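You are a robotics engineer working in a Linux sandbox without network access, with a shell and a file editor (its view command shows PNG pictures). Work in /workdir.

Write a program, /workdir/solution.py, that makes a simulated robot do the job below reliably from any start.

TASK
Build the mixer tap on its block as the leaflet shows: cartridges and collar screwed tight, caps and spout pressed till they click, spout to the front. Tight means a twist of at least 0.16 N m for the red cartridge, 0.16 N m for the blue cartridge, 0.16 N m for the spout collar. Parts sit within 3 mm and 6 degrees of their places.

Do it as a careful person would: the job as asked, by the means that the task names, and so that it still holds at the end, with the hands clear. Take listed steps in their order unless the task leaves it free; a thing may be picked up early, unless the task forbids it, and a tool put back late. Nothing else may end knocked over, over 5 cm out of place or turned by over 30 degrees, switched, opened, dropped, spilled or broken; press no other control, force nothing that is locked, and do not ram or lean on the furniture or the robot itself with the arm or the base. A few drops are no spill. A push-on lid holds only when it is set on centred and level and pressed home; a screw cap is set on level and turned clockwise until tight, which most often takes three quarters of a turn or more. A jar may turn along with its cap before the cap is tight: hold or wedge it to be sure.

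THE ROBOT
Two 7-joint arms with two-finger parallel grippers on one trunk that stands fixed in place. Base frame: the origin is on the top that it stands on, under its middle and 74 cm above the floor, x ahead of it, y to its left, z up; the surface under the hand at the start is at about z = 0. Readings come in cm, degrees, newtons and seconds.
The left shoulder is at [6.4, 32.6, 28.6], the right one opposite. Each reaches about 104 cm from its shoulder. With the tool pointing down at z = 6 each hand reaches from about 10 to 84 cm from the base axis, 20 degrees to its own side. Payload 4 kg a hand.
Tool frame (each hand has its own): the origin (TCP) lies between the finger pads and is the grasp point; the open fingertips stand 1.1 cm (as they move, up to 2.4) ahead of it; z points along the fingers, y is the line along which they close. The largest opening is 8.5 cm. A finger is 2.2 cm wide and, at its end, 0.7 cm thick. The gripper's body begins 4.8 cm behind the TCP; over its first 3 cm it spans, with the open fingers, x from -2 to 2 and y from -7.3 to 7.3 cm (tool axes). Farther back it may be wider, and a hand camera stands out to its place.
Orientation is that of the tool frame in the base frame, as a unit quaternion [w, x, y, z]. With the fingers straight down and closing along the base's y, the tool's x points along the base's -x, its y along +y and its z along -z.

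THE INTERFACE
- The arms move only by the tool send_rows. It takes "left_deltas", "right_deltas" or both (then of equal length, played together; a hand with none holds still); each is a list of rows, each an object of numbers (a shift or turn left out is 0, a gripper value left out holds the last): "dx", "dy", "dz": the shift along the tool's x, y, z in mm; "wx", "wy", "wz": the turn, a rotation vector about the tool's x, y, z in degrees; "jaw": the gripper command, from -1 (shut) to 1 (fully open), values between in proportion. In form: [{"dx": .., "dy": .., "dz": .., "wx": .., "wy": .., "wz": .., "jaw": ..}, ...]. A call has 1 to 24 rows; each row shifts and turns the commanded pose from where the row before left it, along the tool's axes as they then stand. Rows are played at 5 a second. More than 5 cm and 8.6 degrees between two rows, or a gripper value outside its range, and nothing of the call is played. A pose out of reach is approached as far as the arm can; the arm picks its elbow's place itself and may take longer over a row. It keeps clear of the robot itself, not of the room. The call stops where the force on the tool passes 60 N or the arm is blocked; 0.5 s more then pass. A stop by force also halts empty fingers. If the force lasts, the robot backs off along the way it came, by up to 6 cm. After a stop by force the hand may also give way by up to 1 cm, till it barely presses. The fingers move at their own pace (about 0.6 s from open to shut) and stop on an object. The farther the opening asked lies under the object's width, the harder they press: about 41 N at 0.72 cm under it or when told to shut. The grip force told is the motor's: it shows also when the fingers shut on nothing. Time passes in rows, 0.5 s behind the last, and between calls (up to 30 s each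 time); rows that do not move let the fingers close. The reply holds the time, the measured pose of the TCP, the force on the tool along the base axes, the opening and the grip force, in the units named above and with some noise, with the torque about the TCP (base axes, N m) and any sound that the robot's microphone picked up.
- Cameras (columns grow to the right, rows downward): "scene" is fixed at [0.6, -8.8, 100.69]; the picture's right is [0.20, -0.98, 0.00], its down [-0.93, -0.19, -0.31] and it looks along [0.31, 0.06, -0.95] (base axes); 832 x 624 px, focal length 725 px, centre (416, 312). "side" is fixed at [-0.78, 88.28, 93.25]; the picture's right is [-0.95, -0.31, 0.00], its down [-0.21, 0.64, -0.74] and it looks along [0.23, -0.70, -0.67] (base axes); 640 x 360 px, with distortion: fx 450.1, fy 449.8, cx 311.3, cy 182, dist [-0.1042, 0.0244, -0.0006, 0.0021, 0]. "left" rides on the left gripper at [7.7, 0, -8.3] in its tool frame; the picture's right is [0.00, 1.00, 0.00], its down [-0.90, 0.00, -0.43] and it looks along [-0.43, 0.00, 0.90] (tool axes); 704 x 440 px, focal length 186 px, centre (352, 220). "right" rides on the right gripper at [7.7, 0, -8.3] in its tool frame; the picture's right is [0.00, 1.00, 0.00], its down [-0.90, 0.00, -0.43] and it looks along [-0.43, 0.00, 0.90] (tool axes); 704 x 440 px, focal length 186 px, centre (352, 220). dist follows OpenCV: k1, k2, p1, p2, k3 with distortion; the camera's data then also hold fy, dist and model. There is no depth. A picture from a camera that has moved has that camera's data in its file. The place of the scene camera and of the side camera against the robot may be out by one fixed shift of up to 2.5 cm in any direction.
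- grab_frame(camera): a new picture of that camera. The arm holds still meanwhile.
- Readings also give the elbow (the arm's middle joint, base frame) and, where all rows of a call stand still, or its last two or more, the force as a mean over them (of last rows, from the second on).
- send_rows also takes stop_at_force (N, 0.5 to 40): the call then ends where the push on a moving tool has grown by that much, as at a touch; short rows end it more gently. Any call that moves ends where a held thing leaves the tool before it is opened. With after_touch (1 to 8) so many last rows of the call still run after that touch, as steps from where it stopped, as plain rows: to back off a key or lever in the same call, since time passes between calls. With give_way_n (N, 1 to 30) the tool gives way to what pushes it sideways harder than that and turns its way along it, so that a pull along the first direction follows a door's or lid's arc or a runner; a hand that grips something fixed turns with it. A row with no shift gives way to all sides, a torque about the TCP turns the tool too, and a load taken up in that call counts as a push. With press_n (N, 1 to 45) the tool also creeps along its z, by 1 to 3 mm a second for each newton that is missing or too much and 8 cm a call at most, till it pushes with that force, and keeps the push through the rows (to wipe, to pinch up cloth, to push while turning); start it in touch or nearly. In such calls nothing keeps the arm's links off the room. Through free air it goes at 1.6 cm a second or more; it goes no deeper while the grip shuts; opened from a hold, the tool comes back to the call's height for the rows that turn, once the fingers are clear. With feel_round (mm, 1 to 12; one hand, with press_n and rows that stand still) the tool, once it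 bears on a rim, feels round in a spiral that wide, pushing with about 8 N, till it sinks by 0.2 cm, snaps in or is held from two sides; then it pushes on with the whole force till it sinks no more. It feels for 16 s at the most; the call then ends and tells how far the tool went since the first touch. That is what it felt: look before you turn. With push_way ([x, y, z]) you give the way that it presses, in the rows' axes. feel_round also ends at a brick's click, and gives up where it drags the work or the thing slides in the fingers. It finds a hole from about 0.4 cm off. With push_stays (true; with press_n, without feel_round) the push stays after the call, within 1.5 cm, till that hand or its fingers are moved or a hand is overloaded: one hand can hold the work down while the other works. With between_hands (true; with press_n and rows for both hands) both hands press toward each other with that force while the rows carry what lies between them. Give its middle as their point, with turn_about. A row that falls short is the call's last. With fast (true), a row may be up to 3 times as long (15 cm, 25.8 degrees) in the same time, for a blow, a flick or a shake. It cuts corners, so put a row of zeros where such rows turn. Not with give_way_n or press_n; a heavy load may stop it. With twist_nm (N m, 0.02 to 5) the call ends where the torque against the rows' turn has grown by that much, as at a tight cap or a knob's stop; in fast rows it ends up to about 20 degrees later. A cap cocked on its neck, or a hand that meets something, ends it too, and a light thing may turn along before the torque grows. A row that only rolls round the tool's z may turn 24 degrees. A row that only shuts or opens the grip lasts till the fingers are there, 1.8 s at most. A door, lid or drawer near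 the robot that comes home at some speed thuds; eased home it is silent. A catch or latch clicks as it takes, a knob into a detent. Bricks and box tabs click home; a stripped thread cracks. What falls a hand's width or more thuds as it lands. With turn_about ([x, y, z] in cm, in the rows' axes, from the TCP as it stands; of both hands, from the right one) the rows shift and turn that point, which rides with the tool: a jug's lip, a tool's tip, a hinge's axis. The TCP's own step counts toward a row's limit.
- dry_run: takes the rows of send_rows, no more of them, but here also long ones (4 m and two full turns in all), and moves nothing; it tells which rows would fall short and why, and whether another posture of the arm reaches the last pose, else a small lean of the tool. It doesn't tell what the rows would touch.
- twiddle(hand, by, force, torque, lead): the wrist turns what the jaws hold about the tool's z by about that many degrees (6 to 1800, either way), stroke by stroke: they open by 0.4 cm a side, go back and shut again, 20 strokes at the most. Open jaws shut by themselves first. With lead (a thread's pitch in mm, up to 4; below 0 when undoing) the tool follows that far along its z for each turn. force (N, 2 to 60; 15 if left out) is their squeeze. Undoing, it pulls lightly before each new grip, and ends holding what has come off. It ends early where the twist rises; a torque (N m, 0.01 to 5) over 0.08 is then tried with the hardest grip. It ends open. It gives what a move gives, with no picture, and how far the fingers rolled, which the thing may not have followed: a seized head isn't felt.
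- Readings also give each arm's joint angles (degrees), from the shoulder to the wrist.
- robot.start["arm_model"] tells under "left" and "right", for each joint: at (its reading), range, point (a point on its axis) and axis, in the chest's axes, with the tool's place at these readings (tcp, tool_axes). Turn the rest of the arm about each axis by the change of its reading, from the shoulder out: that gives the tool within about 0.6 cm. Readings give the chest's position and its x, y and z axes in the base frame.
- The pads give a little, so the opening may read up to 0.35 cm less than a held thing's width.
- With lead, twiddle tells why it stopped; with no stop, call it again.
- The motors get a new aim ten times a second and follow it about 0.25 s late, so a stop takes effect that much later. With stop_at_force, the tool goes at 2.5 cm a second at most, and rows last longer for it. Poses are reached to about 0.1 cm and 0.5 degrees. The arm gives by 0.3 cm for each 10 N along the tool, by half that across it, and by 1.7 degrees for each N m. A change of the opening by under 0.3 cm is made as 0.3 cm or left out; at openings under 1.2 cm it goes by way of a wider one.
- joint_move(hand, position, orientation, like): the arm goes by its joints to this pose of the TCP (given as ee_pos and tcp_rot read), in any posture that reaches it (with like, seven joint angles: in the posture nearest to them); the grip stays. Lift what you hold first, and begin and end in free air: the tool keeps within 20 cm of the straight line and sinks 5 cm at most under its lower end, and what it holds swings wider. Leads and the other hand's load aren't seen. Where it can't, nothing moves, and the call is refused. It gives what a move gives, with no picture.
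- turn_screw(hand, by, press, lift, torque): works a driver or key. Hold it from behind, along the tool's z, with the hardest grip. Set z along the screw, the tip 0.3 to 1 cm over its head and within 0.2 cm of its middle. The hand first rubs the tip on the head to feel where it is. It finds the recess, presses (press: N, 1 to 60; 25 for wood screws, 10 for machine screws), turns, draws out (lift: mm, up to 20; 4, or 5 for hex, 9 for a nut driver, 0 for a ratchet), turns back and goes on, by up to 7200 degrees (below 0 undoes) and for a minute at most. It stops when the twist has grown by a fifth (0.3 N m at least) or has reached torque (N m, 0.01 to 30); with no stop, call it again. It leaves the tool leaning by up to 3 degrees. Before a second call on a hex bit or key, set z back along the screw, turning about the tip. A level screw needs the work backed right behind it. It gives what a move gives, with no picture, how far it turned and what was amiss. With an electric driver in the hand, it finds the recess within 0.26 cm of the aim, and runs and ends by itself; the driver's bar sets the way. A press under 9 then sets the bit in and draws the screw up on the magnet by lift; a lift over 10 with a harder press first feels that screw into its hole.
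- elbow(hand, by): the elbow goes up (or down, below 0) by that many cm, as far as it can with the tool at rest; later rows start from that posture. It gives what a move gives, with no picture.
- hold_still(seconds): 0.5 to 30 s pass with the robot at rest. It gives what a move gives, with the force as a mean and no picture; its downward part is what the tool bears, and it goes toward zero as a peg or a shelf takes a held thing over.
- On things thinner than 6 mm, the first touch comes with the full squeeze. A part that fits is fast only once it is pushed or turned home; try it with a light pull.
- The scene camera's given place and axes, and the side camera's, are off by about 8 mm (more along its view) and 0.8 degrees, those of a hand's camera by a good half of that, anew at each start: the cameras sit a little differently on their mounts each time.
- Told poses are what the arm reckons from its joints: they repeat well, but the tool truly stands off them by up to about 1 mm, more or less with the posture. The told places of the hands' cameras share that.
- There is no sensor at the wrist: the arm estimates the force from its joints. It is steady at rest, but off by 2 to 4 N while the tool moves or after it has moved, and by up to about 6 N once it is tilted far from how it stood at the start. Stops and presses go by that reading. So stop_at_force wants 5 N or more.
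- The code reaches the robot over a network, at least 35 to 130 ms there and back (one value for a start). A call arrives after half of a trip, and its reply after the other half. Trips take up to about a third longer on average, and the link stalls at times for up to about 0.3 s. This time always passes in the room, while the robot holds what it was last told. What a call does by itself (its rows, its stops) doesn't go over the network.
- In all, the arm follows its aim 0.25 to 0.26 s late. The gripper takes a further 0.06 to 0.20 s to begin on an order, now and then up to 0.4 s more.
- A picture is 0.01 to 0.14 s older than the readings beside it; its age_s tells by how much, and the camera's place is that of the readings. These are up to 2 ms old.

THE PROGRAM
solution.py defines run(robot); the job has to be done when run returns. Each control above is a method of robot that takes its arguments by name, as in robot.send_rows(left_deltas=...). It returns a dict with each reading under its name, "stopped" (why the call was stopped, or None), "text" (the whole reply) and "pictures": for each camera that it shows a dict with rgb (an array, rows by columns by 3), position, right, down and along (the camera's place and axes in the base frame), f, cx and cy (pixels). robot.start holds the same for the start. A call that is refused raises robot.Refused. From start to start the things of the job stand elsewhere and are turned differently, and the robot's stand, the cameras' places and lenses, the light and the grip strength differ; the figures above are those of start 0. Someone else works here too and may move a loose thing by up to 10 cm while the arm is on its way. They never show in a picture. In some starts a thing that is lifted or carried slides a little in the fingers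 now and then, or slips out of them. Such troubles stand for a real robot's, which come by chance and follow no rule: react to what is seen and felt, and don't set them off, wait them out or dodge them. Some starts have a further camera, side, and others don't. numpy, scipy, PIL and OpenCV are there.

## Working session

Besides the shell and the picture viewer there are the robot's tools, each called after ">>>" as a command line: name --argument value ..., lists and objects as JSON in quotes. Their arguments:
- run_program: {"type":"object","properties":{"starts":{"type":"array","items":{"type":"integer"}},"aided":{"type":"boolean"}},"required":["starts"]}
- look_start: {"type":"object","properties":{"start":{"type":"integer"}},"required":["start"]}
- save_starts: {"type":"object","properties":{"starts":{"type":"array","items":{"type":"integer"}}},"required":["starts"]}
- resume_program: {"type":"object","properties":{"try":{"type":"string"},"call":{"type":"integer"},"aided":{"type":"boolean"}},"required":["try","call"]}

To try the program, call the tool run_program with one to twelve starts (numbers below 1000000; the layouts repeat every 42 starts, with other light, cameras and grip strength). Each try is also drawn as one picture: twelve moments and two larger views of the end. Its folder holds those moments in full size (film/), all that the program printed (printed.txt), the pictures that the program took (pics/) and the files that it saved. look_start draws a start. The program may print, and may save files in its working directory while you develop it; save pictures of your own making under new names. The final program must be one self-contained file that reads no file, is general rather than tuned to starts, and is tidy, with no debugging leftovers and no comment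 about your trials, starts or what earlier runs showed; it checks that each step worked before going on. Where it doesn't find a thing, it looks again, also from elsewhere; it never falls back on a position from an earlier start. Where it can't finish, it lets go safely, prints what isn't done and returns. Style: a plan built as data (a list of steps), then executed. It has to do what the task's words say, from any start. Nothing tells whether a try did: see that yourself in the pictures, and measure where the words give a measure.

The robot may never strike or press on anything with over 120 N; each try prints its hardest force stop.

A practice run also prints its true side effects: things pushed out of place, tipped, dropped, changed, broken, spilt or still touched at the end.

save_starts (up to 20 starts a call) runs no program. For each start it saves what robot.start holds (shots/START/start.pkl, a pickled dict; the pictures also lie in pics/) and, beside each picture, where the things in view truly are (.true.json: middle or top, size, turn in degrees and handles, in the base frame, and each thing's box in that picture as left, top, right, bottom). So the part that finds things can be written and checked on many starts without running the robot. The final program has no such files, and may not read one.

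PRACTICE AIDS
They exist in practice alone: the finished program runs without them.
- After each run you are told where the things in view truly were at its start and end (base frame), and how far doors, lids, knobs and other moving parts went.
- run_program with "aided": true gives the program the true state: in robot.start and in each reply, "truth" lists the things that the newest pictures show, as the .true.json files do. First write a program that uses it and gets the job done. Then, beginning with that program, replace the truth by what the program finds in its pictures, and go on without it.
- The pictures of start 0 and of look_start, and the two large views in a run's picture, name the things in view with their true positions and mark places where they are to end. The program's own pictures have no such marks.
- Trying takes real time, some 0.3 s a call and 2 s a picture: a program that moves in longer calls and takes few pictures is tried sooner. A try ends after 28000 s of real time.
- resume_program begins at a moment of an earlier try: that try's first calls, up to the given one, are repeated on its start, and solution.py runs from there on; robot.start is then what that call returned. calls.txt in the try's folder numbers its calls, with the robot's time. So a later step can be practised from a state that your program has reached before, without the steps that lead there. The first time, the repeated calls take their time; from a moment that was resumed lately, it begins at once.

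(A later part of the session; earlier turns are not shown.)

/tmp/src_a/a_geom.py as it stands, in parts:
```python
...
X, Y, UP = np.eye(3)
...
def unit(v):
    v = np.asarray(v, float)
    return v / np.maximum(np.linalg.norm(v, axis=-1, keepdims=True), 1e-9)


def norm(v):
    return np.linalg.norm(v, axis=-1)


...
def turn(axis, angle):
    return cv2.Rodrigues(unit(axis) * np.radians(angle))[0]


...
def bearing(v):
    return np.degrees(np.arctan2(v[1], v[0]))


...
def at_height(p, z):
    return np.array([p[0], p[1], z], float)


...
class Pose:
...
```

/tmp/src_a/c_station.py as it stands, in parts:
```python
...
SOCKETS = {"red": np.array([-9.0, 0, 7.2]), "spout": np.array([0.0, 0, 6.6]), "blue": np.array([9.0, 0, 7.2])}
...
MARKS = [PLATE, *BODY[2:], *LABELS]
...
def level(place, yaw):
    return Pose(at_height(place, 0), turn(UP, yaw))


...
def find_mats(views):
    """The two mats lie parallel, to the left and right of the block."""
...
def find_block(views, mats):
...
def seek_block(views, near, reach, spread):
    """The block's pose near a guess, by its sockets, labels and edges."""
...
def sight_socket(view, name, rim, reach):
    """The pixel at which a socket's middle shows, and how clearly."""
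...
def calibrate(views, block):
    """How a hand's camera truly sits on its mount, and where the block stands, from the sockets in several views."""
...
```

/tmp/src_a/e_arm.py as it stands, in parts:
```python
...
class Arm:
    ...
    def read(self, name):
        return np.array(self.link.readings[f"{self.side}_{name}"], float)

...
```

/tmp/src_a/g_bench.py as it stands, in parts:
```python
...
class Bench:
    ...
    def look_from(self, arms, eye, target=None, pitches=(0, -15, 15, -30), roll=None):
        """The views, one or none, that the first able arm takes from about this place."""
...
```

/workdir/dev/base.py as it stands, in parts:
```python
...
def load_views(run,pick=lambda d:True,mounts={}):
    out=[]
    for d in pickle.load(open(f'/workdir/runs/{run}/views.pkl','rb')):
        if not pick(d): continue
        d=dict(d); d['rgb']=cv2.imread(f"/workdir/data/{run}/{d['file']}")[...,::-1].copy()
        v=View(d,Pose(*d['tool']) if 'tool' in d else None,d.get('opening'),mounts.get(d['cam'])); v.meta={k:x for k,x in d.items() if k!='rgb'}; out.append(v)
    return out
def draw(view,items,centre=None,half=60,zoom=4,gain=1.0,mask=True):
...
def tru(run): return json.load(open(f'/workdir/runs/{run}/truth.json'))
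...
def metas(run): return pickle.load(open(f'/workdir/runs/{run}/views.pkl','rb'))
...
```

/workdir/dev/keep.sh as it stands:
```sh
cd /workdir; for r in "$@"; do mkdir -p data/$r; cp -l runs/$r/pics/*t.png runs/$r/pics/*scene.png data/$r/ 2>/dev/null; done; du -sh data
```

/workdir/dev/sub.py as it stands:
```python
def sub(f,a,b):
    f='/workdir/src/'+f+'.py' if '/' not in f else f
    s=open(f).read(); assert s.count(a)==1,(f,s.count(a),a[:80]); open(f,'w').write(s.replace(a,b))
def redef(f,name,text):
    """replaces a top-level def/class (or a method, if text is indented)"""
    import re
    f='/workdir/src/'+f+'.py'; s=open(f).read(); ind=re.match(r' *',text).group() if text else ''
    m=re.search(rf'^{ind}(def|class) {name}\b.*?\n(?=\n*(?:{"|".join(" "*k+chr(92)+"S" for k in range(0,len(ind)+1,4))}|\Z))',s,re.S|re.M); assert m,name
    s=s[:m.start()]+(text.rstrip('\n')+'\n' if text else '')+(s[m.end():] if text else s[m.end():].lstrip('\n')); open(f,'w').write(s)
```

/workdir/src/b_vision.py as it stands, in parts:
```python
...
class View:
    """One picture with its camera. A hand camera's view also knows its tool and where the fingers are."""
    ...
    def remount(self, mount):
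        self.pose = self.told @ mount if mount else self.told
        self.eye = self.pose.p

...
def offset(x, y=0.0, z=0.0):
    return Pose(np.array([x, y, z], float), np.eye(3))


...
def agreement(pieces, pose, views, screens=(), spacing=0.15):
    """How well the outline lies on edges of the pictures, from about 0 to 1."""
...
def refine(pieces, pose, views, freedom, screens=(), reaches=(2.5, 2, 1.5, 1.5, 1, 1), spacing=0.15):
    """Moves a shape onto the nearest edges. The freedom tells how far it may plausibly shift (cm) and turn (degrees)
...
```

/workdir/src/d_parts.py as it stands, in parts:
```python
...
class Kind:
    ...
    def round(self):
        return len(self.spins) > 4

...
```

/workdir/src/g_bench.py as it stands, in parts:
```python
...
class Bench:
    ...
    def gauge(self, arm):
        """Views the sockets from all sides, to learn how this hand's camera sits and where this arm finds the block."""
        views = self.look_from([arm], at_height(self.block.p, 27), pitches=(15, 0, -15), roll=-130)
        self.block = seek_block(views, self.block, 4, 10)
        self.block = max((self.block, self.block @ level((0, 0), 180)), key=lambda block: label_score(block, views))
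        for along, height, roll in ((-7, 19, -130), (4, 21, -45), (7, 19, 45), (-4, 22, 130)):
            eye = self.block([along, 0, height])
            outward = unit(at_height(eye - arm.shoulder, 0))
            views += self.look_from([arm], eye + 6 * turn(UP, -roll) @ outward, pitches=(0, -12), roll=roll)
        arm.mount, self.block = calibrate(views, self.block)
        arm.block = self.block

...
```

>>> run_program --starts '[42,50,53,44]' --aided true

```text
start 42: the program ran to its end; ended at 1978 s after 840 calls; force stops 0; side effects: none; picture: runs/039_start42/film.png
truly, at the start (base frame, cm): mixer body middle [27.3, -12.0, 3.6], turned -176.0 degrees; inlet filter middle [20.8, 23.4, 0.6], turned 156.0 degrees; valve seal middle [49.2, 21.9, 1.5], turned 45.0 degrees; chrome shroud middle [40.6, 28.2, 3.8], turned 54.0 degrees; cross handle middle [40.6, 17.4, 1.9], turned 2.0 degrees; inlet filter middle [24.2, -40.5, 1.6], turned 151.0 degrees; valve seal middle [41.7, -35.5, 1.5], turned 10.0 degrees; chrome shroud middle [25.8, -34.9, 3.8], turned 56.0 degrees; cross handle middle [42.7, -29.1, 1.9], turned 47.0 degrees; spout seal middle [25.5, 24.8, 1.5], turned -18.0 degrees; spout bush middle [33.8, 34.6, 0.8], turned 177.0 degrees; red cartridge middle [32.3, 18.4, 4.0], turned 84.0 degrees; red index cap middle [27.8, 31.5, 1.7], turned -113.0 degrees; blue cartridge middle [27.6, -29.4, 4.0], turned 84.0 degrees; blue index cap middle [19.1, -41.2, 1.7], turned -15.0 degrees; spout collar middle [47.8, 26.9, 2.0], turned 84.0 degrees
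truly, at the end (base frame, cm): mixer body middle [27.3, -12.0, 3.6], turned -176.0 degrees; inlet filter middle [20.8, 23.4, 0.6], turned 156.0 degrees; valve seal middle [49.2, 21.9, 1.5], turned 45.0 degrees; chrome shroud middle [40.6, 28.2, 3.8], turned 54.0 degrees; cross handle middle [40.6, 17.4, 1.9], turned 2.0 degrees; inlet filter middle [24.2, -40.6, 1.6], turned 152.0 degrees; valve seal middle [40.5, 4.6, 0.5], turned -100.0 degrees; chrome shroud middle [25.8, -34.8, 3.8], turned 55.0 degrees; cross handle middle [42.7, -29.1, 1.9], turned 47.0 degrees; spout seal middle [27.3, -12.0, 4.5], turned -61.0 degrees; spout bush middle [27.4, -12.1, 5.8], turned 101.0 degrees; red cartridge middle [32.3, 18.4, 4.0], turned 84.0 degrees; red index cap middle [26.2, 2.0, 0.7], turned -82.0 degrees; blue cartridge middle [31.1, 9.7, 1.5], turned -173.0 degrees; blue index cap middle [38.2, -41.9, 1.7], turned 176.0 degrees; spout collar middle [27.3, -12.0, 6.4], turned 119.0 degrees
blue cartridge (blue socket): dropped; trying again
red index cap (red socket): dropped; trying again
blue index cap (blue socket): dropped; trying again
blue index cap (blue socket): the inlet filter is not where it was seen; trying again
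blue index cap (blue socket): the inlet filter is not where it was seen; trying again
blue index cap (blue socket): there is no way to take the blue index cap; trying again
blue index cap (blue socket): there is no way to take the blue index cap; trying again
blue index cap (blue socket): there is no way to take the blue index cap; trying again
blue index cap (blue socket): there is no way to take the blue index cap; trying again
blue index cap (blue socket): there is no way to take the blue index cap; trying again
blue index cap (blue socket): there is no way to take the blue index cap; trying again
GIVEN UP blue index cap (blue socket) there is no way to take the blue index cap
spout (spout socket): dropped; trying again
GIVEN UP spout (spout socket) the spout is not to be seen
The tap is built.

start 50: the program ran to its end; ended at 314 s after 129 calls; force stops 0; side effects: none; picture: runs/039_start50/film.png
truly, at the start (base frame, cm): mixer body middle [26.3, -9.5, 3.6], turned 14.0 degrees; inlet filter middle [25.9, 20.1, 1.6], turned 87.0 degrees; valve seal middle [35.5, 9.9, 0.5], turned 174.0 degrees; chrome shroud middle [17.5, 30.5, 2.0], turned -108.0 degrees; cross handle middle [39.3, 15.8, 1.9], turned -97.0 degrees; inlet filter middle [36.0, -38.8, 1.6], turned -57.0 degrees; valve seal middle [44.6, -38.3, 0.5], turned 169.0 degrees; chrome shroud middle [20.8, -39.3, 3.8], turned 80.0 degrees; cross handle middle [14.2, -25.3, 1.7], turned -179.0 degrees; spout seal middle [21.7, 15.3, 1.5], turned 35.0 degrees; spout bush middle [48.6, 16.3, 1.8], turned -29.0 degrees; red cartridge middle [31.3, 15.9, 4.0], turned 83.0 degrees; red index cap middle [25.1, 27.6, 1.7], turned 83.0 degrees; blue cartridge middle [25.3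, -29.3, 4.0], turned 81.0 degrees; blue index cap middle [14.4, -38.7, 1.7], turned 50.0 degrees; spout collar middle [46.8, 24.1, 2.0], turned 83.0 degrees
truly, at the end (base frame, cm): mixer body middle [26.3, -9.5, 3.6], turned 14.0 degrees; inlet filter middle [25.9, 20.1, 1.6], turned 87.0 degrees; valve seal middle [35.5, 9.9, 0.5], turned 174.0 degrees; chrome shroud middle [17.5, 30.5, 2.0], turned -108.0 degrees; cross handle middle [39.3, 15.8, 1.9], turned -97.0 degrees; inlet filter middle [36.0, -38.8, 1.6], turned -57.0 degrees; valve seal middle [44.6, -38.3, 0.5], turned 169.0 degrees; chrome shroud middle [20.8, -39.3, 3.8], turned 80.0 degrees; cross handle middle [14.2, -25.3, 1.7], turned -179.0 degrees; spout seal middle [21.7, 15.3, 1.5], turned 35.0 degrees; spout bush middle [48.6, 16.3, 1.8], turned -29.0 degrees; red cartridge middle [31.3, 15.9, 4.0], turned 83.0 degrees; red index cap middle [25.1, 27.6, 1.7], turned 83.0 degrees; blue cartridge middle [25.3, -29.3, 4.0], turned 81.0 degrees; blue index cap middle [14.4, -38.7, 1.7], turned 50.0 degrees; spout collar middle [46.8, 24.1, 2.0], turned 83.0 degrees
viewing the block: the sockets do not show clearly; trying again
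viewing the block: the sockets do not show clearly; trying again
viewing the block: the sockets do not show clearly; trying again
viewing the block: the sockets do not show clearly; trying again
viewing the block: the sockets do not show clearly; trying again
viewing the block: the sockets do not show clearly; trying again
viewing the block: the sockets do not show clearly; trying again
viewing the block: the sockets do not show clearly; trying again
viewing the block: the sockets do not show clearly; trying again
Stopped: the sockets do not show clearly. Not done: blue cartridge (blue socket); red index cap (red socket); blue index cap (blue socket); spout seal (spout socket); spout bush (spout socket); spout collar (spout socket); spout (spout socket); inlet filter (none socket); inlet filter (none socket); valve seal (none socket); valve seal (none socket); red cartridge (none socket); blue cartridge (none socket); chrome shroud (none socket); chrome shroud (none socket); cross handle (none socket); cross handle (none socket); red index cap (none socket); blue index cap (none socket)

start 53: the program ran to its end; ended at 2089 s after 917 calls; force stops 0; side effects: none; picture: runs/039_start53/film.png
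truly, at the start (base frame, cm): mixer body middle [25.2, -6.9, 3.6], turned 159.0 degrees; inlet filter middle [31.0, 37.4, 0.6], turned 30.0 degrees; valve seal middle [46.3, 35.3, 0.5], turned 23.0 degrees; chrome shroud middle [30.6, 30.2, 3.8], turned -93.0 degrees; cross handle middle [44.7, 19.9, 1.9], turned -49.0 degrees; inlet filter middle [23.5, -28.1, 1.6], turned -4.0 degrees; valve seal middle [15.5, -24.7, 0.9], turned -102.0 degrees; chrome shroud middle [25.4, -32.9, 3.8], turned 87.0 degrees; cross handle middle [46.4, -34.6, 1.2], turned -164.0 degrees; spout seal middle [21.1, 36.4, 1.2], turned -12.0 degrees; spout bush middle [17.9, 20.2, 0.8], turned -162.0 degrees; red cartridge middle [30.1, 19.7, 4.0], turned 87.0 degrees; red index cap middle [21.5, 29.4, 1.7], turned 178.0 degrees; blue cartridge middle [27.6, -28.0, 4.0], turned 86.0 degrees; blue index cap middle [19.3, -38.4, 1.7], turned 86.0 degrees; spout collar middle [45.0, 29.0, 2.0], turned 87.0 degrees
truly, at the end (base frame, cm): 
blue cartridge (blue socket): dropped; trying again
red index cap (red socket): dropped; trying again
blue index cap (blue socket): dropped; trying again
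blue index cap (blue socket): the fingers did not shut on the blue index cap; trying again
spout (spout socket): dropped; trying again
spout (spout socket): the inlet filter is not where it was seen; trying again
spout (spout socket): the inlet filter is not where it was seen; trying again
spout (spout socket): the inlet filter is not where it was seen; trying again
spout (spout socket): the inlet filter is not where it was seen; trying again
spout (spout socket): the inlet filter is not where it was seen; trying again
spout (spout socket): the inlet filter is not where it was seen; trying again
spout (spout socket): the inlet filter is not where it was seen; trying again
spout (spout socket): the inlet filter is not where it was seen; trying again
GIVEN UP spout (spout socket) the inlet filter is not where it was seen
The tap is built.

start 44: the program ran to its end; ended at 1576 s after 698 calls; force stops 0; side effects: none; picture: runs/039_start44/film.png
truly, at the start (base frame, cm): mixer body middle [30.2, -19.6, 3.6], turned -15.0 degrees; inlet filter middle [31.3, 13.0, 1.6], turned -100.0 degrees; valve seal middle [19.1, 24.3, 0.5], turned -35.0 degrees; chrome shroud middle [33.3, 18.1, 3.8], turned -96.0 degrees; cross handle middle [38.2, 8.3, 1.9], turned -92.0 degrees; inlet filter middle [43.5, -45.9, 1.6], turned 153.0 degrees; valve seal middle [22.9, -42.8, 1.5], turned 176.0 degrees; chrome shroud middle [44.8, -38.8, 3.8], turned -16.0 degrees; cross handle middle [36.0, -45.1, 1.9], turned -21.0 degrees; spout seal middle [22.3, 6.7, 1.5], turned -138.0 degrees; spout bush middle [25.1, 13.3, 1.8], turned 41.0 degrees; red cartridge middle [30.2, 7.7, 4.0], turned 88.0 degrees; red index cap middle [23.0, 18.9, 1.7], turned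 88.0 degrees; blue cartridge middle [27.5, -38.3, 4.0], turned 82.0 degrees; blue index cap middle [18.5, -48.1, 1.7], turned 82.0 degrees; spout collar middle [45.0, 17.2, 2.0], turned 88.0 degrees
truly, at the end (base frame, cm): mixer body middle [30.2, -19.6, 3.6], turned -15.0 degrees; inlet filter middle [31.3, 13.0, 1.6], turned -100.0 degrees; valve seal middle [19.1, 24.3, 0.5], turned -35.0 degrees; chrome shroud middle [33.3, 18.1, 3.8], turned -96.0 degrees; cross handle middle [38.2, 8.3, 1.9], turned -92.0 degrees; inlet filter middle [22.6, 15.2, 1.6], turned 3.0 degrees; valve seal middle [22.9, -42.8, 1.5], turned 176.0 degrees; chrome shroud middle [44.8, -38.8, 3.8], turned -16.0 degrees; cross handle middle [44.9, 17.3, 1.9], turned -135.0 degrees; spout seal middle [30.2, -19.5, 4.5], turned -138.0 degrees; spout bush middle [30.2, -19.7, 5.8], turned 16.0 degrees; red cartridge middle [30.2, 7.7, 4.0], turned 88.0 degrees; red index cap middle [41.1, -4.4, 0.7], turned -93.0 degrees; blue cartridge middle [31.1, -3.5, 3.0], turned -44.0 degrees; blue index cap middle [14.7, 15.9, 0.7], turned 0.0 degrees; spout collar middle [30.2, -19.6, 6.4], turned 113.0 degrees
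blue cartridge (blue socket): dropped; trying again
red index cap (red socket): the red index cap is not where it was seen; trying again
red index cap (red socket): dropped; trying again
blue index cap (blue socket): dropped; trying again
spout (spout socket): dropped; trying again
spout (spout socket): there is no way to take the spout; trying again
spout (spout socket): there is no way to take the spout; trying again
spout (spout socket): there is no way to take the spout; trying again
spout (spout socket): there is no way to take the spout; trying again
spout (spout socket): there is no way to take the spout; trying again
spout (spout socket): there is no way to take the spout; trying again
spout (spout socket): there is no way to take the spout; trying again
spout (spout socket): there is no way to take the spout; trying again
GIVEN UP spout (spout socket) there is no way to take the spout
The tap is built.
```

```bash
cd /workdir; sh dev/keep.sh 039_start42 039_start50 039_start53 039_start44; sed -n '/^def find_mats/,$p' src/c_station.py
```

```text
3.0G	data
def find_mats(views):
    """The two mats lie parallel, to the left and right of the block."""
    yaws = np.arange(-64, 65, 2)
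    best = (0, None)
    for yaw, score in zip(yaws, rectangle_scores(brightening(views, MAT.high, 0.7), MAT.half, yaws)):
        cells = np.argwhere(score == cv2.dilate(score, np.ones((15, 15))))
        cells = cells[np.argsort(-score[tuple(cells.T)])[:8]]
        for a, b in itertools.permutations(map(tuple, cells), 2):
            ahead, aside, _ = (MAP[a] - MAP[b]) @ turn(UP, yaw)
            merit = np.sqrt(max(score[a], 0) * max(score[b], 0))
            if abs(ahead) < 12 and 42 < aside < 80 and merit > best[0]:
                best = merit, [level(MAP[a], yaw), level(MAP[b], yaw)]
    return best


def middle_of(mats):
    """The station's frame: between the mats, with x toward the leaflet and the wall."""
    return Pose((mats[0].p + mats[1].p) / 2, turn(UP, np.mean([bearing(mat.R[:, 0]) for mat in mats])))


def leaflet(foot, half):
    """The leaflet's board, which leans back from its foot."""
    return Slab((16.0, half), -6.0, 0.0, foot @ Pose(-0.3 * X, turn(Y, -57)) @ offset(16))


def find_leaflet(views, station):
    """The pose of the leaflet's foot, by the steps in brightness at the board's lower edge and sides."""
    rim = np.array([[0, y, 0] for y in np.arange(-19, 20, 2)] + [[x, y, 0] for x in np.arange(1, 11) for y in (-21, 21)], float)
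    inward = np.where(rim[:, :1] > 0, -np.sign(rim) * Y, X)
    inner, outer = ((rim + side * 0.4 * inward) @ turn(Y, -57).T + 0.3 * UP for side in (1, -1))
    foot = station @ offset(19)
    for xs, ys, yaws in ((np.arange(-4, 4, 0.3), [0], np.arange(-6, 6, 0.6)), ([-0.3, 0, 0.3], np.arange(-8, 8, 0.25), [-0.4, 0, 0.4])):
        options = [foot @ level((x, y), yaw) for x, y, yaw in itertools.product(xs, ys, yaws)]
        a, b = (np.array([pose(points) for pose in options]) for points in (inner, outer))
        steps = sum(np.clip(np.log((view.colour(a).sum(-1) + 40) / (view.colour(b).sum(-1) + 40)), -0.3, 0.3) * (view.sees(a) & view.sees(b)) for view in views)
        foot = options[steps.sum(-1).argmax()]
    return foot


def label_score(block, views):
    """How clearly the red and the blue label show where this pose of the block has them."""
    patch = np.array([[x, y, 0] for x in (-1.2, 0, 1.2) for y in (-0.5, 0.5)])
    total = 0.0
    for view in views:
        for side in (-1, 1):
            points = block(patch + [9 * side, -4.6, PLATE.high])
            r, _, b = np.log(view.colour(points) + 14).T
            total += np.mean(np.clip(side * (b - r), -0.5, 0.5) * view.sees(points))
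    return total


def find_block(views, mats):
    yaws = np.arange(0, 180, 3)
    scores = rectangle_scores(brightening(views, PLATE.high, 0.7), PLATE.half, yaws)
    for mat in mats:
        scores[:, (np.abs(mat.inverse()(MAP)[..., :2]) < np.add(MAT.half, 4)).all(-1)] = -1
    scores[:, norm(MAP - (mats[0].p + mats[1].p) / 2) > 32] = -1
    k, *cell = np.unravel_index(scores.argmax(), scores.shape)
    ways = [level(MAP[tuple(cell)], yaws[k] + half) for half in (0, 180)]
    return scores.max(), max(ways, key=lambda block: label_score(block, views))


def seek_block(views, near, reach, spread):
    """The block's pose near a guess, by its sockets, labels and edges."""
    for shifts, yaws in ((grid(reach, 0.2), np.arange(-spread, spread + 1, 2)), (grid(1, 0.1), (-2, -1, 0, 1, 2))):
        turns = np.array([near.R @ turn(UP, yaw) for yaw in yaws])
        scores = scan(MARKS, views, np.tile(near.p, (len(turns), 1)), turns, shifts, spacing=0.3)
        k, cell = np.unravel_index(scores.argmax(), scores.shape)
        near = Pose(near.p + shifts[cell], turns[k])
    return refine(MARKS, near, views, (1, 1, 0, 0, 0, 3), reaches=(4, 3, 2, 1.5), spacing=0.25)


def sight_socket(view, name, rim, reach):
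    """The pixel at which a socket's middle shows, and how clearly."""
    if not view.sees(rim + 1.7 * np.array([X, Y, -X, -Y])).all():
        return None, 0.0
    shifts = grid(reach, 0.06)
    scores = scan([RINGS[name]], [view], rim[None], np.eye(3)[None], shifts, spacing=0.12)[0]
    ring = refine([RINGS[name]], offset(*rim + shifts[scores.argmax()]), [view], (1, 1, 0.3, 0, 0, 0), spacing=0.1)
    return view.project(ring.p), agreement([RINGS[name]], ring, [view])


def calibrate(views, block):
    """How a hand's camera truly sits on its mount, and where the block stands, from the sockets in several views."""
    def unpack(x):
        return Pose(x[:3], cv2.Rodrigues(np.radians(x[3:6]))[0]), level(x[6:8], x[8])

    def misses(x):
        mount, block = unpack(x)
        for view in views:
            view.remount(mount)
        return np.concatenate([view.project(block(SOCKETS[name])) - uv for view, name, uv in sightings] + [0.5 * x[:6]])

    x = np.array([0, 0, 0, 0, 0, 0, *block.p[:2], bearing(block.R[:, 0])])
    for reach in (1.6, 0.4):
        found = [(view, name, *sight_socket(view, name, unpack(x)[1](rim), reach)) for view in views for name, rim in SOCKETS.items()]
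        sightings = [(view, name, uv) for view, name, uv, clear in found if clear > 0.25]
        if len(sightings) < 7:
            raise Trouble("the sockets do not show clearly")
        x = least_squares(misses, x, loss="cauchy", f_scale=reach).x
        spread = np.median(np.abs(misses(x)[:-6]))
    if spread > 0.8:
        raise Trouble("the views of the sockets do not agree")
    return unpack(x)
```

```bash
cd /workdir && cat > /tmp/v.py <<'EOF'
exec(open('/workdir/dev/ev.py').read())
run='039_start50'; V=load_views(run,lambda d:True); print([(v.meta['n'],v.meta['cam']) for v in V][:16])
ims=[cv2.resize(v.rgb[...,::-1],(520,330)) for v in V[:9]]
cv2.imwrite('dev/out/a.png',np.vstack([np.hstack(ims[k:k+3]) for k in (0,3,6)]))
s,m=find_mats(V[:3]); print(s,[(x.p,bearing(x.R[:,0])) for x in m]); s,b=find_block(V[:3],m); print(s,b.p,bearing(b.R[:,0]))
EOF
python3 /tmp/v.py | cut -c1-300
```

```text
[(1, 'scene'), (2, 'left'), (3, 'right'), (19, 'left'), (21, 'left'), (24, 'left'), (26, 'left'), (28, 'left'), (30, 'left'), (32, 'left'), (35, 'left'), (37, 'left'), (39, 'left'), (41, 'left'), (43, 'left'), (46, 'left')]
0.7428139 [(array([35.5, 21.5,  0. ]), np.float64(-8.0)), (array([ 28., -35.,   0.]), np.float64(-8.0))]
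1.0632943 [27.  -9.5  0. ] 14.999999999999998
```

View /workdir/dev/out/a.png

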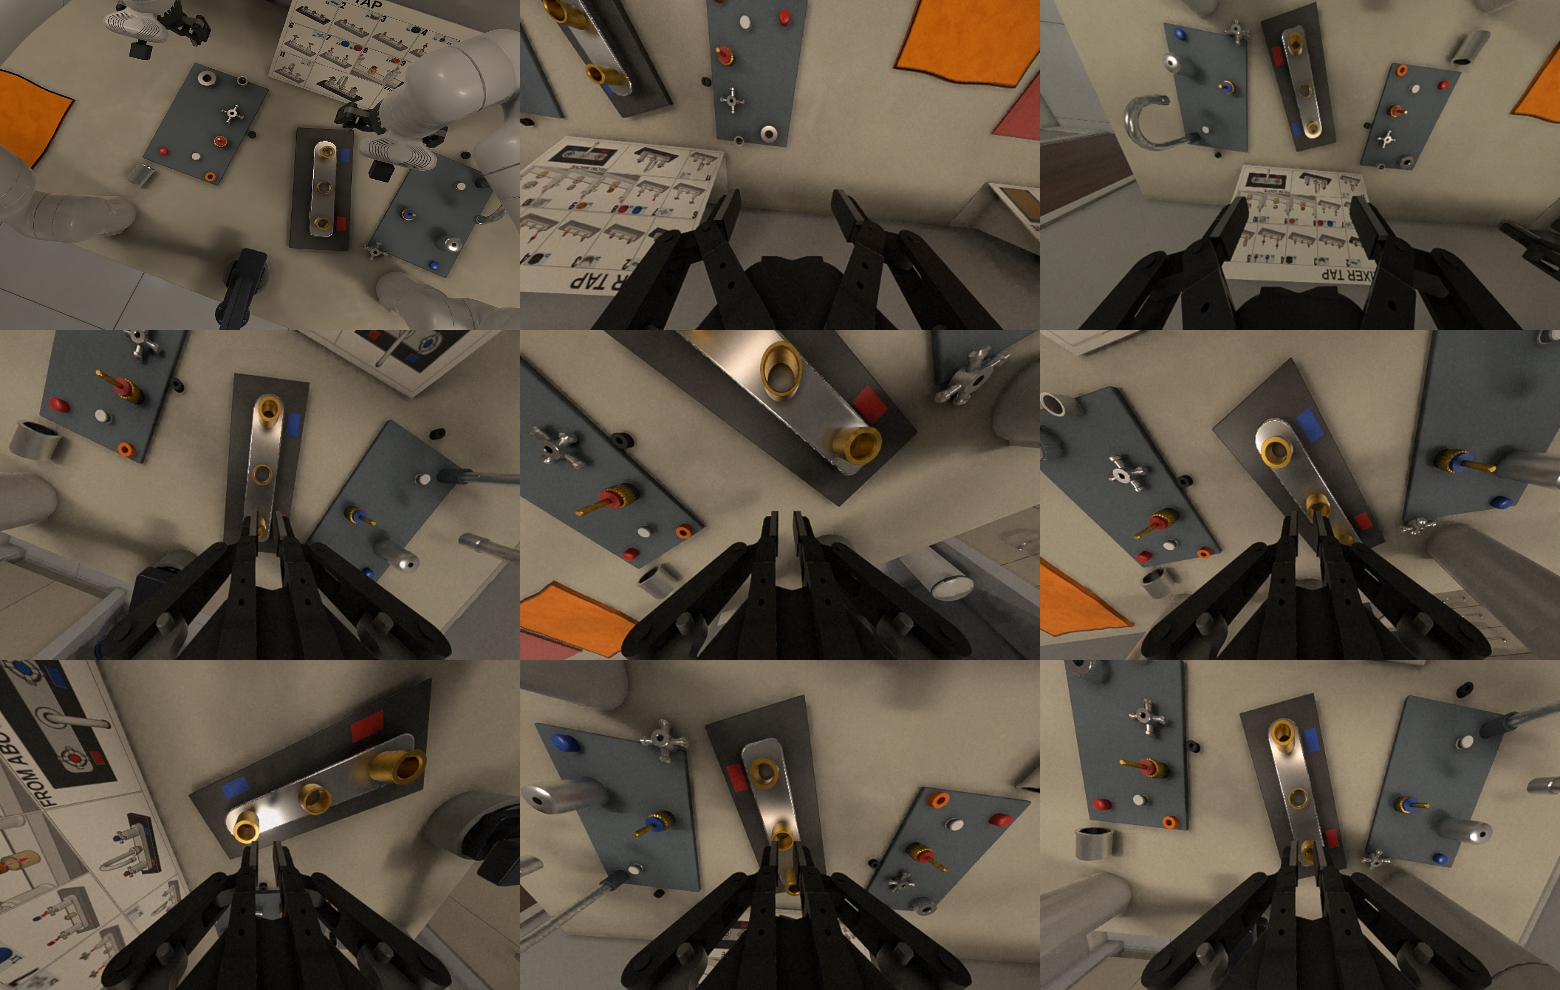

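```bash
cd /workdir && sed -n '1,/^def find_mats/p' src/c_station.py | head -40; sed -n '/^def agreement/,$p' src/b_vision.py; cat > /tmp/v.py <<'EOF'
exec(open('/workdir/dev/ev.py').read())
run='039_start50'; V=load_views(run,lambda d:d['n']<45); b=level((27,-9.5),15)
b1=seek_block(V[3:4],b,4,10); print(b1.p,bearing(b1.R[:,0]),agreement(MARKS,b1,V[3:4]))
T=level((26.3,-9.5),14); b2=refine(MARKS,T,V[3:4],(1,1,0,0,0,3),reaches=(4,3,2,1.5),spacing=.25); print(b2.p,agreement(MARKS,b2,V[3:4]))
for B in (b1,T):
    print([[round(sight_socket(v,n,B(r),1.6)[1],2) for n,r in SOCKETS.items()] for v in V[3:8]])
try: m,B=calibrate(V[3:8],T); print(m.p,np.degrees(cv2.Rodrigues(m.R)[0].T),B.p)
except Trouble as e: print(e)
for v in V[3:8]: v.remount(offset(0))
cv2.imwrite('dev/out/a.png',np.hstack([draw(V[3],[(MARKS,x)],b1.p+3*UP,(70,130),3,1.3) for x in (b1,T)]))
EOF
python3 /tmp/v.py | sed 's/np.float..//g' | cut -c1-300
```

```text
# ----------------------------------------------------------------------------------------------
# The station: mats, block, leaflet and wall
# ----------------------------------------------------------------------------------------------

MAT = Slab((14.45, 9.45), 0.0, 1.0)
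PLATE = Slab((16.0, 6.5), 0.0, 1.6)
SOCKETS = {"red": np.array([-9.0, 0, 7.2]), "spout": np.array([0.0, 0, 6.6]), "blue": np.array([9.0, 0, 7.2])}
RINGS = {name: Tube(1.6, 4.0 - rim[2], 0.0, 1.35 if name == "spout" else 1.1, "high") for name, rim in SOCKETS.items()}
BODY = [PLATE, Slab((11.6, 2.6), 1.6, 4.0), *(replace(RINGS[name], frame=offset(*rim)) for name, rim in SOCKETS.items())]
LABELS = [Slab((1.85, 1.08), 1.6, 1.6, offset(x, -4.6)) for x in (-9, 9)]
MARKS = [PLATE, *BODY[2:], *LABELS]
CELL = 0.5
MAP_X, MAP_Y = np.arange(-15, 100, CELL), np.arange(-95, 95, CELL)
MAP = np.stack(np.broadcast_arrays(MAP_X[:, None], MAP_Y, 0.0), -1)


def level(place, yaw):
    return Pose(at_height(place, 0), turn(UP, yaw))


def from_above(view, z):
    """The picture's log colour laid out on the level plane at height z, and where it is known."""
    uv = view.project(MAP + z * UP)
    return sample(cv2.GaussianBlur(view.tone(), (0, 0), 0.8), uv), sample(view.free, uv) > 0


def brightening(views, z, spread):
    """The direction in which the plane gets brighter, as strong as the views agree on a sharp step."""
    total = np.zeros((*MAP.shape[:2], 2), np.float32)
    for view in views:
        tone, known = from_above(view, z)
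        slope = np.dstack(np.gradient(tone.mean(-1))) * cv2.erode(known.astype(np.uint8), np.ones((3, 3)))[..., None]
        size = norm(slope)[..., None]
        slope = slope * size / (size ** 2 + 0.06 ** 2)
        total += cv2.GaussianBlur(slope, (0, 0), spread * (1 if view.tool else 2) / CELL)
    return total


def agreement(pieces, pose, views, screens=(), spacing=0.15):
    """How well the outline lies on edges of the pictures, from about 0 to 1."""
    total = count = 0.0
    for view in views:
        _, uv, normals, weight = outline(pieces, pose, view, spacing, screens)
        total += weight @ (sample(view.edges, uv)[:, :2] * doubled(normals)).sum(-1)
        count += weight.sum()
    return total / (count + 3.0)


def edge_offsets(view, uv, normals, reach):
    """For each outline point: how far along its normal the best edge lies, in pixels, and how clear that is."""
    steps = np.arange(-reach - 0.5, reach + 0.6, 0.5)
    found = sample(view.edges, uv[:, None] + steps[:, None] * normals[:, None])
    clear, power = ((found[..., k:k + 2] * doubled(normals)[:, None]).sum(-1) for k in (0, 2))
    power = np.sqrt(np.maximum(power, 0))
    crest = (power[:, 1:-1] >= power[:, :-2]) & (power[:, 1:-1] > power[:, 2:])
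    merit = crest * np.maximum(clear[:, 1:-1], 0) * np.sqrt(power[:, 1:-1]) * np.exp(-(steps[1:-1] / reach) ** 2)
    i, k = np.arange(len(uv)), merit.argmax(1) + 1
    before, at, after = power[i, k - 1], power[i, k], power[i, k + 1]
    shift = 0.25 * (after - before) / np.maximum(2 * at - before - after, 1e-6)
    return steps[k] + np.clip(shift, -0.25, 0.25), np.where(merit[i, k - 1] > 0, np.clip(clear[i, k], 0, 1), 0)


def motion_rows(view, points, uv, normals, pivot):
    """Pixels moved along the normals for each cm of shift and each radian of turn about the pivot."""
    slope = np.stack([((view.project(points + 0.01 * e) - uv) * normals).sum(-1) * 100 for e in np.eye(3)], -1)
    return np.hstack([slope, np.cross(points - pivot, slope)])


def refine(pieces, pose, views, freedom, screens=(), reaches=(2.5, 2, 1.5, 1.5, 1, 1), spacing=0.15):
    """Moves a shape onto the nearest edges. The freedom tells how far it may plausibly shift (cm) and turn (degrees)
    along the base's axes, or lists such ways as rows."""
    ways = np.array(freedom, float)
    ways = (np.diag(ways) if ways.ndim == 1 else ways) * [1, 1, 1, *[np.pi / 180] * 3]
    gone = np.zeros(len(ways))
    for reach in reaches if views else ():
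        rows, offsets, weights = [], [], []
        for view in views:
            points, uv, normals, weight = outline(pieces, pose, view, spacing, screens)
            gap, clear = edge_offsets(view, uv, normals, reach)
            rows.append(motion_rows(view, points, uv, normals, pose.p) @ ways.T)
            offsets.append(gap)
            weights.append(weight * clear)
        A, b, weight = np.vstack(rows), np.concatenate(offsets), np.concatenate(weights)
        step = np.zeros(len(ways))
        for softness in (reach, 0.5 * reach, 0.4 * reach):
            w = weight / (1 + ((b - A @ step) / softness) ** 2)
            step = np.linalg.solve((A.T * w) @ A + np.eye(len(ways)), (A.T * w) @ b - gone)
        gone += step
        move = step @ ways
        pose = Pose(pose.p + move[:3], cv2.Rodrigues(move[3:])[0] @ pose.R)
    return pose


def scan(pieces, views, places, turns, shifts, screens=(), spacing=0.2):
    """The agreement for every pose (place and turn) moved by every shift."""
    total, count = np.zeros((len(turns), len(shifts))), np.full((len(turns), 1), 3.0)
    for view in views:
        _, uv, normals, weight = outlines(pieces, view, places, turns, spacing, screens)
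        weight = weight * (sample(view.free, uv) > 0)
        if not weight.any():
            continue
        middle = places.mean(0)
        moves = view.project(middle + shifts) - view.project(middle)
        pad = np.minimum(np.ceil(np.abs(moves).max(0)), 200).astype(int) + 1
        low = np.floor(uv[weight > 0].min(0)).astype(int)
        size = np.ceil(uv[weight > 0].max(0)).astype(int) - low + 2
        shift = np.float32([[1, 0, pad[0] - low[0]], [0, 1, pad[1] - low[1]]])
        patch, free = (cv2.warpAffine(image, shift, tuple(size + 2 * pad), flags=cv2.INTER_NEAREST) for image in (view.edges, view.free))
        patch = patch[..., :2] * free[..., None]
        for h in np.flatnonzero(weight.any(1)):
            keep = weight[h] > 0
            cells = np.round(uv[h, keep] - low).astype(int)
            stencil = np.zeros((size[1], size[0], 2), np.float32)
            np.add.at(stencil, (cells[:, 1], cells[:, 0]), doubled(normals[h, keep]) * weight[h, keep, None])
            total[h] += sample(cv2.matchTemplate(patch, stencil, cv2.TM_CCORR), moves + pad)
        count += weight.sum(1, keepdims=True)
    return total / count


def grid(reach, step):
    a = np.arange(-reach, reach + step / 2, step)
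    points = np.stack(np.broadcast_arrays(a[:, None], a, 0.0), -1).reshape(-1, 3)
    return points[norm(points) <= reach + 1e-6]


def tip_reach(opening):
    """How far the fingertips stand ahead of the TCP; the fingers swing on links."""
    return np.sqrt(5.75 ** 2 - (opening / 2 - 0.57) ** 2) - 3.3


def hand_boxes(opening):
    """Corners of convex pieces that cover the fingers and the palm, in the tool's frame."""
    half, tip = opening / 2, tip_reach(opening) - 0.3
    pieces = [list(itertools.product((-2.0, 2.0), (-3.8, 3.8), (-4.8, -8.0))), list(itertools.product((-3.6, 3.6), (-2.0, 2.0), (-6.0, -8.0)))]
    for side in (-1, 1):
        pieces.append(list(itertools.product((-1.1, 1.1), (side * half, side * (half + 0.65)), (tip, tip - 3.5))))
        pieces.append(list(itertools.product((-0.75, 0.75), (side * half, side * (half + 1.4)), (tip - 0.6, tip - 4.5))))
        pieces.append(list(itertools.product((-1.95, 1.95), (side * (half + 0.1), side * (half + 3.2)), (tip - 4.2, tip - 5.5)))
                      + list(itertools.product((-1.95, 1.95), (side * 0.6, side * (half / 2 + 5.2)), (-7.5,))))
    return [np.array(piece) for piece in pieces]
[ 26.01 -10.36   0.  ] 14.893414595291064 0.29820451388601343
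[26.31 -9.64  0.  ] 0.19783676606689934
[[0.0, (0.47), (0.62)], [(0.21), 0.0, 0.0], [0.0, 0.0, (0.64)], [(0.23), (0.35), 0.0], [(0.36), 0.0, 0.0]]
[[0.0, (0.47), (0.62)], [(0.54), 0.0, 0.0], [0.0, 0.0, (0.64)], [(0.32), (0.56), 0.0], [(0.36), 0.0, 0.0]]
[-0.73 -0.05 -1.15] [[ 0.1   0.29 -0.39]] [26.29 -9.52  0.  ]
```

View /workdir/dev/out/a.png

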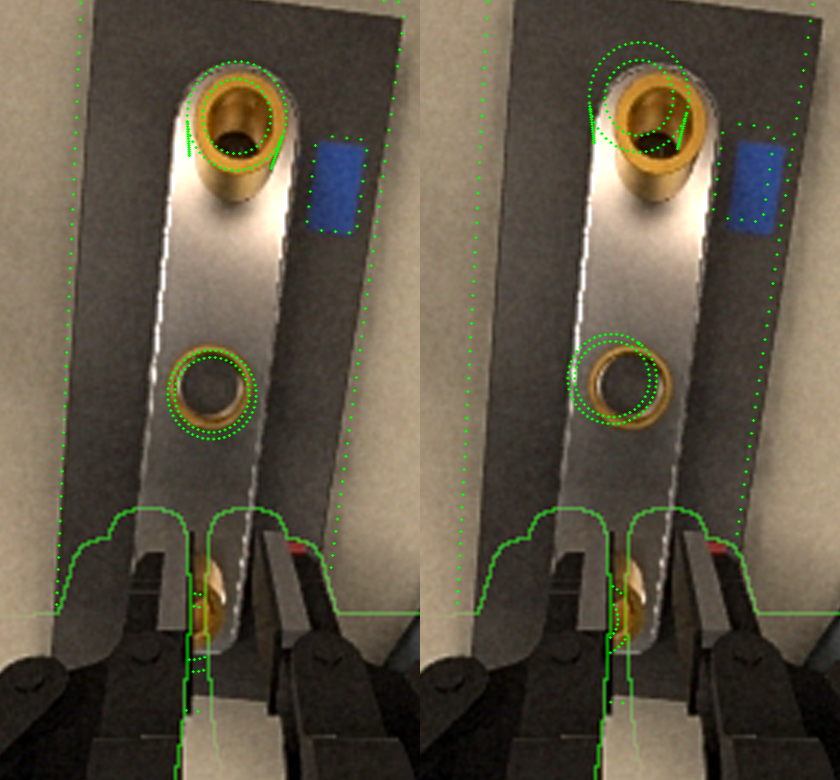

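```bash
cd /workdir && sed -n '/^class View/,/def project/p' src/b_vision.py; cat > /tmp/p.py <<'EOF'
exec(open('/workdir/dev/sub.py').read())
sub('c_station','''    for reach in (1.6, 0.4):
''','''    for reach, needed in ((2.8, 4), (1.6, 5), (0.4, 7)):
''')
sub('c_station','if len(sightings) < 7:','if len(sightings) < needed:')
sub('g_bench','''        for along, height, roll in ((-7, 19, -130), (4, 21, -45), (7, 19, 45), (-4, 22, 130)):
            eye = self.block([along, 0, height])
            outward = unit(at_height(eye - arm.shoulder, 0))
            views += self.look_from([arm], eye + 6 * turn(UP, -roll) @ outward, pitches=(0, -12), roll=roll)
''','''        for along, height, roll in ((-7, 19, -140), (0, 23, -90), (4, 21, -35), (7, 19, 35), (0, 20, 90), (-4, 22, 140)):
            eye = self.block([along + self.dice.uniform(-2, 2), 0, height])
            outward = unit(at_height(eye - arm.shoulder, 0))
            views += self.look_from([arm], eye + 4.5 * turn(UP, -roll) @ outward, pitches=(0, -12), roll=roll)
''')
EOF
python3 /tmp/p.py
cat > dev/e31.py <<'EOF'
exec(open('/workdir/dev/ev.py').read())
rng=np.random.default_rng(0); _rm=View.remount; E=[offset(0)]
View.remount=lambda s,m:_rm(s,E[0]@m)
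_ss=sight_socket; N=[]
def sight_socket(*a): r=_ss(*a); N.append(r[1]); return r
for run in sys.argv[1:]:
    M=metas(run); first=min([d['n'] for d in M if d['tag']=='survey'],default=29); T=[t for t in tru(run) if t['name']=='mixer body'][0]
    for cam in ('left','right'):
        V=load_views(run,lambda d:3<d['n']<first and d['cam']==cam); out=[]
        if not V: continue
        for k in range(4):
            E[0]=Pose(unit(rng.normal(size=3))*1.3*(k>0),turn(unit(rng.normal(size=3)),0.8*(k>0)))
            for v in V: v.remount(offset(0))
            b=seek_block(V[:1],level(np.array(T['centre'])+rng.normal(size=3),T['yaw']),4,10)
            try: m,B=calibrate(V,b); out.append(f"{norm((B.p-T['centre'])[:2]):.2f}/{sum(n>.25 for n in N[-3*len(V):])}"+(f" m{norm(m.p):.1f}" if not k else ''))
            except Trouble as e: out.append('FAIL')
        print(run,cam,*out,flush=True)
EOF
(timeout 500 python3 dev/e31.py 039_start50 039_start42 039_start53 039_start44 037_start4 037_start10 > /tmp/o1 2>&1 &) ; timeout 500 python3 dev/e31.py 037_start12 037_start17 037_start18 037_start20 037_start21 037_start70 2>&1 | tail -14; sleep 5; tail -14 /tmp/o1
```

```text
class View:
    """One picture with its camera. A hand camera's view also knows its tool and where the fingers are."""

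    def __init__(self, picture, tool=None, opening=None, mount=None):
        self.rgb = np.asarray(picture["rgb"], np.uint8)[..., :3]
        axes = np.column_stack([picture[k] for k in ("right", "down", "along")]).astype(float)
        self.told = Pose(np.array(picture["position"], float), Rotation.from_matrix(axes).as_matrix())
        self.focal = np.array([picture["f"], picture.get("fy", picture["f"])], float)
        self.centre = np.array([picture["cx"], picture["cy"]], float) - 0.5
        self.dist = picture.get("dist")
        self.tool, self.opening = tool, opening
        self.remount(mount)
        self.free = np.ones(self.rgb.shape[:2], np.uint8)
        self.free[:2] = self.free[-2:] = self.free[:, :2] = self.free[:, -2:] = 0
        if tool is not None:
            for corners in hand_boxes(opening):
                self.hide(tool(corners), 2 if mount else 8)
        self.brightness = np.percentile(self.tone().mean(-1)[self.free > 0], 75)
        self._edges = None

    def remount(self, mount):
        self.pose = self.told @ mount if mount else self.told
        self.eye = self.pose.p

    def hull(self, points):
        """The outline in the picture of the points' convex hull, as far as it lies before the camera."""
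        depth = (points - self.eye) @ self.pose.axis - 1.0
        before, behind = depth > 0, depth <= 0
        share = (depth[before, None] / (depth[before, None] - depth[behind]))[..., None]
        cuts = points[before, None] * (1 - share) + points[behind] * share
        uv = self.project(np.vstack([points[before], cuts.reshape(-1, 3)])) if before.any() else np.full((1, 2), -50)
        return cv2.convexHull(uv.round().astype(np.int32))

    def hide(self, points, margin=1):
        """Marks the convex hull of the points as covering whatever lies behind it."""
        hull = self.hull(points)
        cv2.fillConvexPoly(self.free, hull, 0)
        cv2.polylines(self.free, [hull], True, 0, 2 * margin - 1)

    def discount(self, slab):
        """Wipes out the edges of a slab whose place is known."""
        keep = np.ones_like(self.free)
        for z in (slab.low, slab.high):
            cv2.polylines(keep, [self.hull(replace(slab, low=z, high=z).corners())], True, 0, 2)
        self._edges = self.edges * keep[..., None]

    def project(self, points):
Traceback (most recent call last):
  File "/workdir/dev/e31.py", line 9, in <module>
    V=load_views(run,lambda d:3<d['n']<first and d['cam']==cam); out=[]
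  File "<string>", line 14, in load_views
  File "/workdir/src/b_vision.py", line 27, in __init__
    self.remount(mount)
    ~~~~~~~~~~~~^^^^^^^
  File "/workdir/dev/e31.py", line 3, in <lambda>
    View.remount=lambda s,m:_rm(s,E[0]@m)
                                  ~~~~^~
  File "/workdir/src/a_geom.py", line 85, in __matmul__
    return Pose(self(other.p), self.R @ other.R)
                     ^^^^^^^
AttributeError: 'NoneType' object has no attribute 'p'
Traceback (most recent call last):
  File "/workdir/dev/e31.py", line 9, in <module>
    V=load_views(run,lambda d:3<d['n']<first and d['cam']==cam); out=[]
  File "<string>", line 14, in load_views
  File "/workdir/src/b_vision.py", line 27, in __init__
    self.remount(mount)
    ~~~~~~~~~~~~^^^^^^^
  File "/workdir/dev/e31.py", line 3, in <lambda>
    View.remount=lambda s,m:_rm(s,E[0]@m)
                                  ~~~~^~
  File "/workdir/src/a_geom.py", line 85, in __matmul__
    return Pose(self(other.p), self.R @ other.R)
                     ^^^^^^^
AttributeError: 'NoneType' object has no attribute 'p'
```

```bash
cd /workdir && sed -i 's/E\[0\]@m)/E[0]@(m or offset(0)))/' dev/e31.py
(timeout 500 python3 dev/e31.py 039_start50 039_start42 039_start53 039_start44 037_start4 037_start10 > /tmp/o1 2>&1 &) ; timeout 500 python3 dev/e31.py 037_start12 037_start17 037_start18 037_start20 037_start21 037_start70 2>&1 | tail -14; sleep 5; tail -14 /tmp/o1
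```

```text
037_start12 left 0.05/10 m0.2 0.05/10 0.04/10 0.05/10
037_start12 right 0.09/10 m0.4 0.08/10 0.08/10 0.08/10
037_start17 left 0.04/12 m0.3 0.04/12 0.04/12 0.04/12
037_start17 right 0.04/10 m0.5 0.04/10 0.04/10 0.04/10
037_start18 left 0.08/8 m0.8 0.08/8 0.08/8 0.08/8
037_start18 right 0.09/10 m1.0 0.09/10 0.09/10 0.09/10
037_start20 left 0.04/10 m1.4 0.04/10 0.04/10 0.04/10
037_start20 right 0.06/7 m0.8 0.06/7 0.06/7 0.06/7
037_start21 left 0.05/10 m0.7 0.05/10 0.05/10 0.05/10
037_start21 right 0.09/12 m0.5 0.09/12 0.09/12 0.09/12
037_start70 left 0.10/10 m0.5 0.10/10 0.10/10 0.10/10
037_start70 right 0.05/10 m0.6 0.05/10 0.04/10 0.05/10
039_start50 left 0.02/8 m1.4 0.02/8 0.02/8 0.02/8
039_start42 left 0.15/10 m0.5 0.15/10 0.15/10 0.15/10
039_start42 right 0.09/8 m0.2 0.09/8 0.09/8 0.09/8
039_start53 left 0.04/11 m0.6 0.04/11 0.04/11 0.04/11
039_start53 right 0.06/9 m0.4 0.06/8 0.06/7 0.06/9
039_start44 left 0.03/10 m0.6 0.03/10 0.03/10 0.03/10
039_start44 right 0.02/12 m0.4 0.02/12 0.02/12 0.02/12
037_start4 left 0.07/9 m0.9 0.07/9 0.07/9 0.07/9
037_start4 right 0.08/9 m0.3 0.08/9 0.08/9 0.08/9
037_start10 left 0.02/8 m0.5 0.02/8 0.02/8 0.02/8
037_start10 right 0.13/12 m0.6 0.13/12 0.13/12 0.13/12
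```

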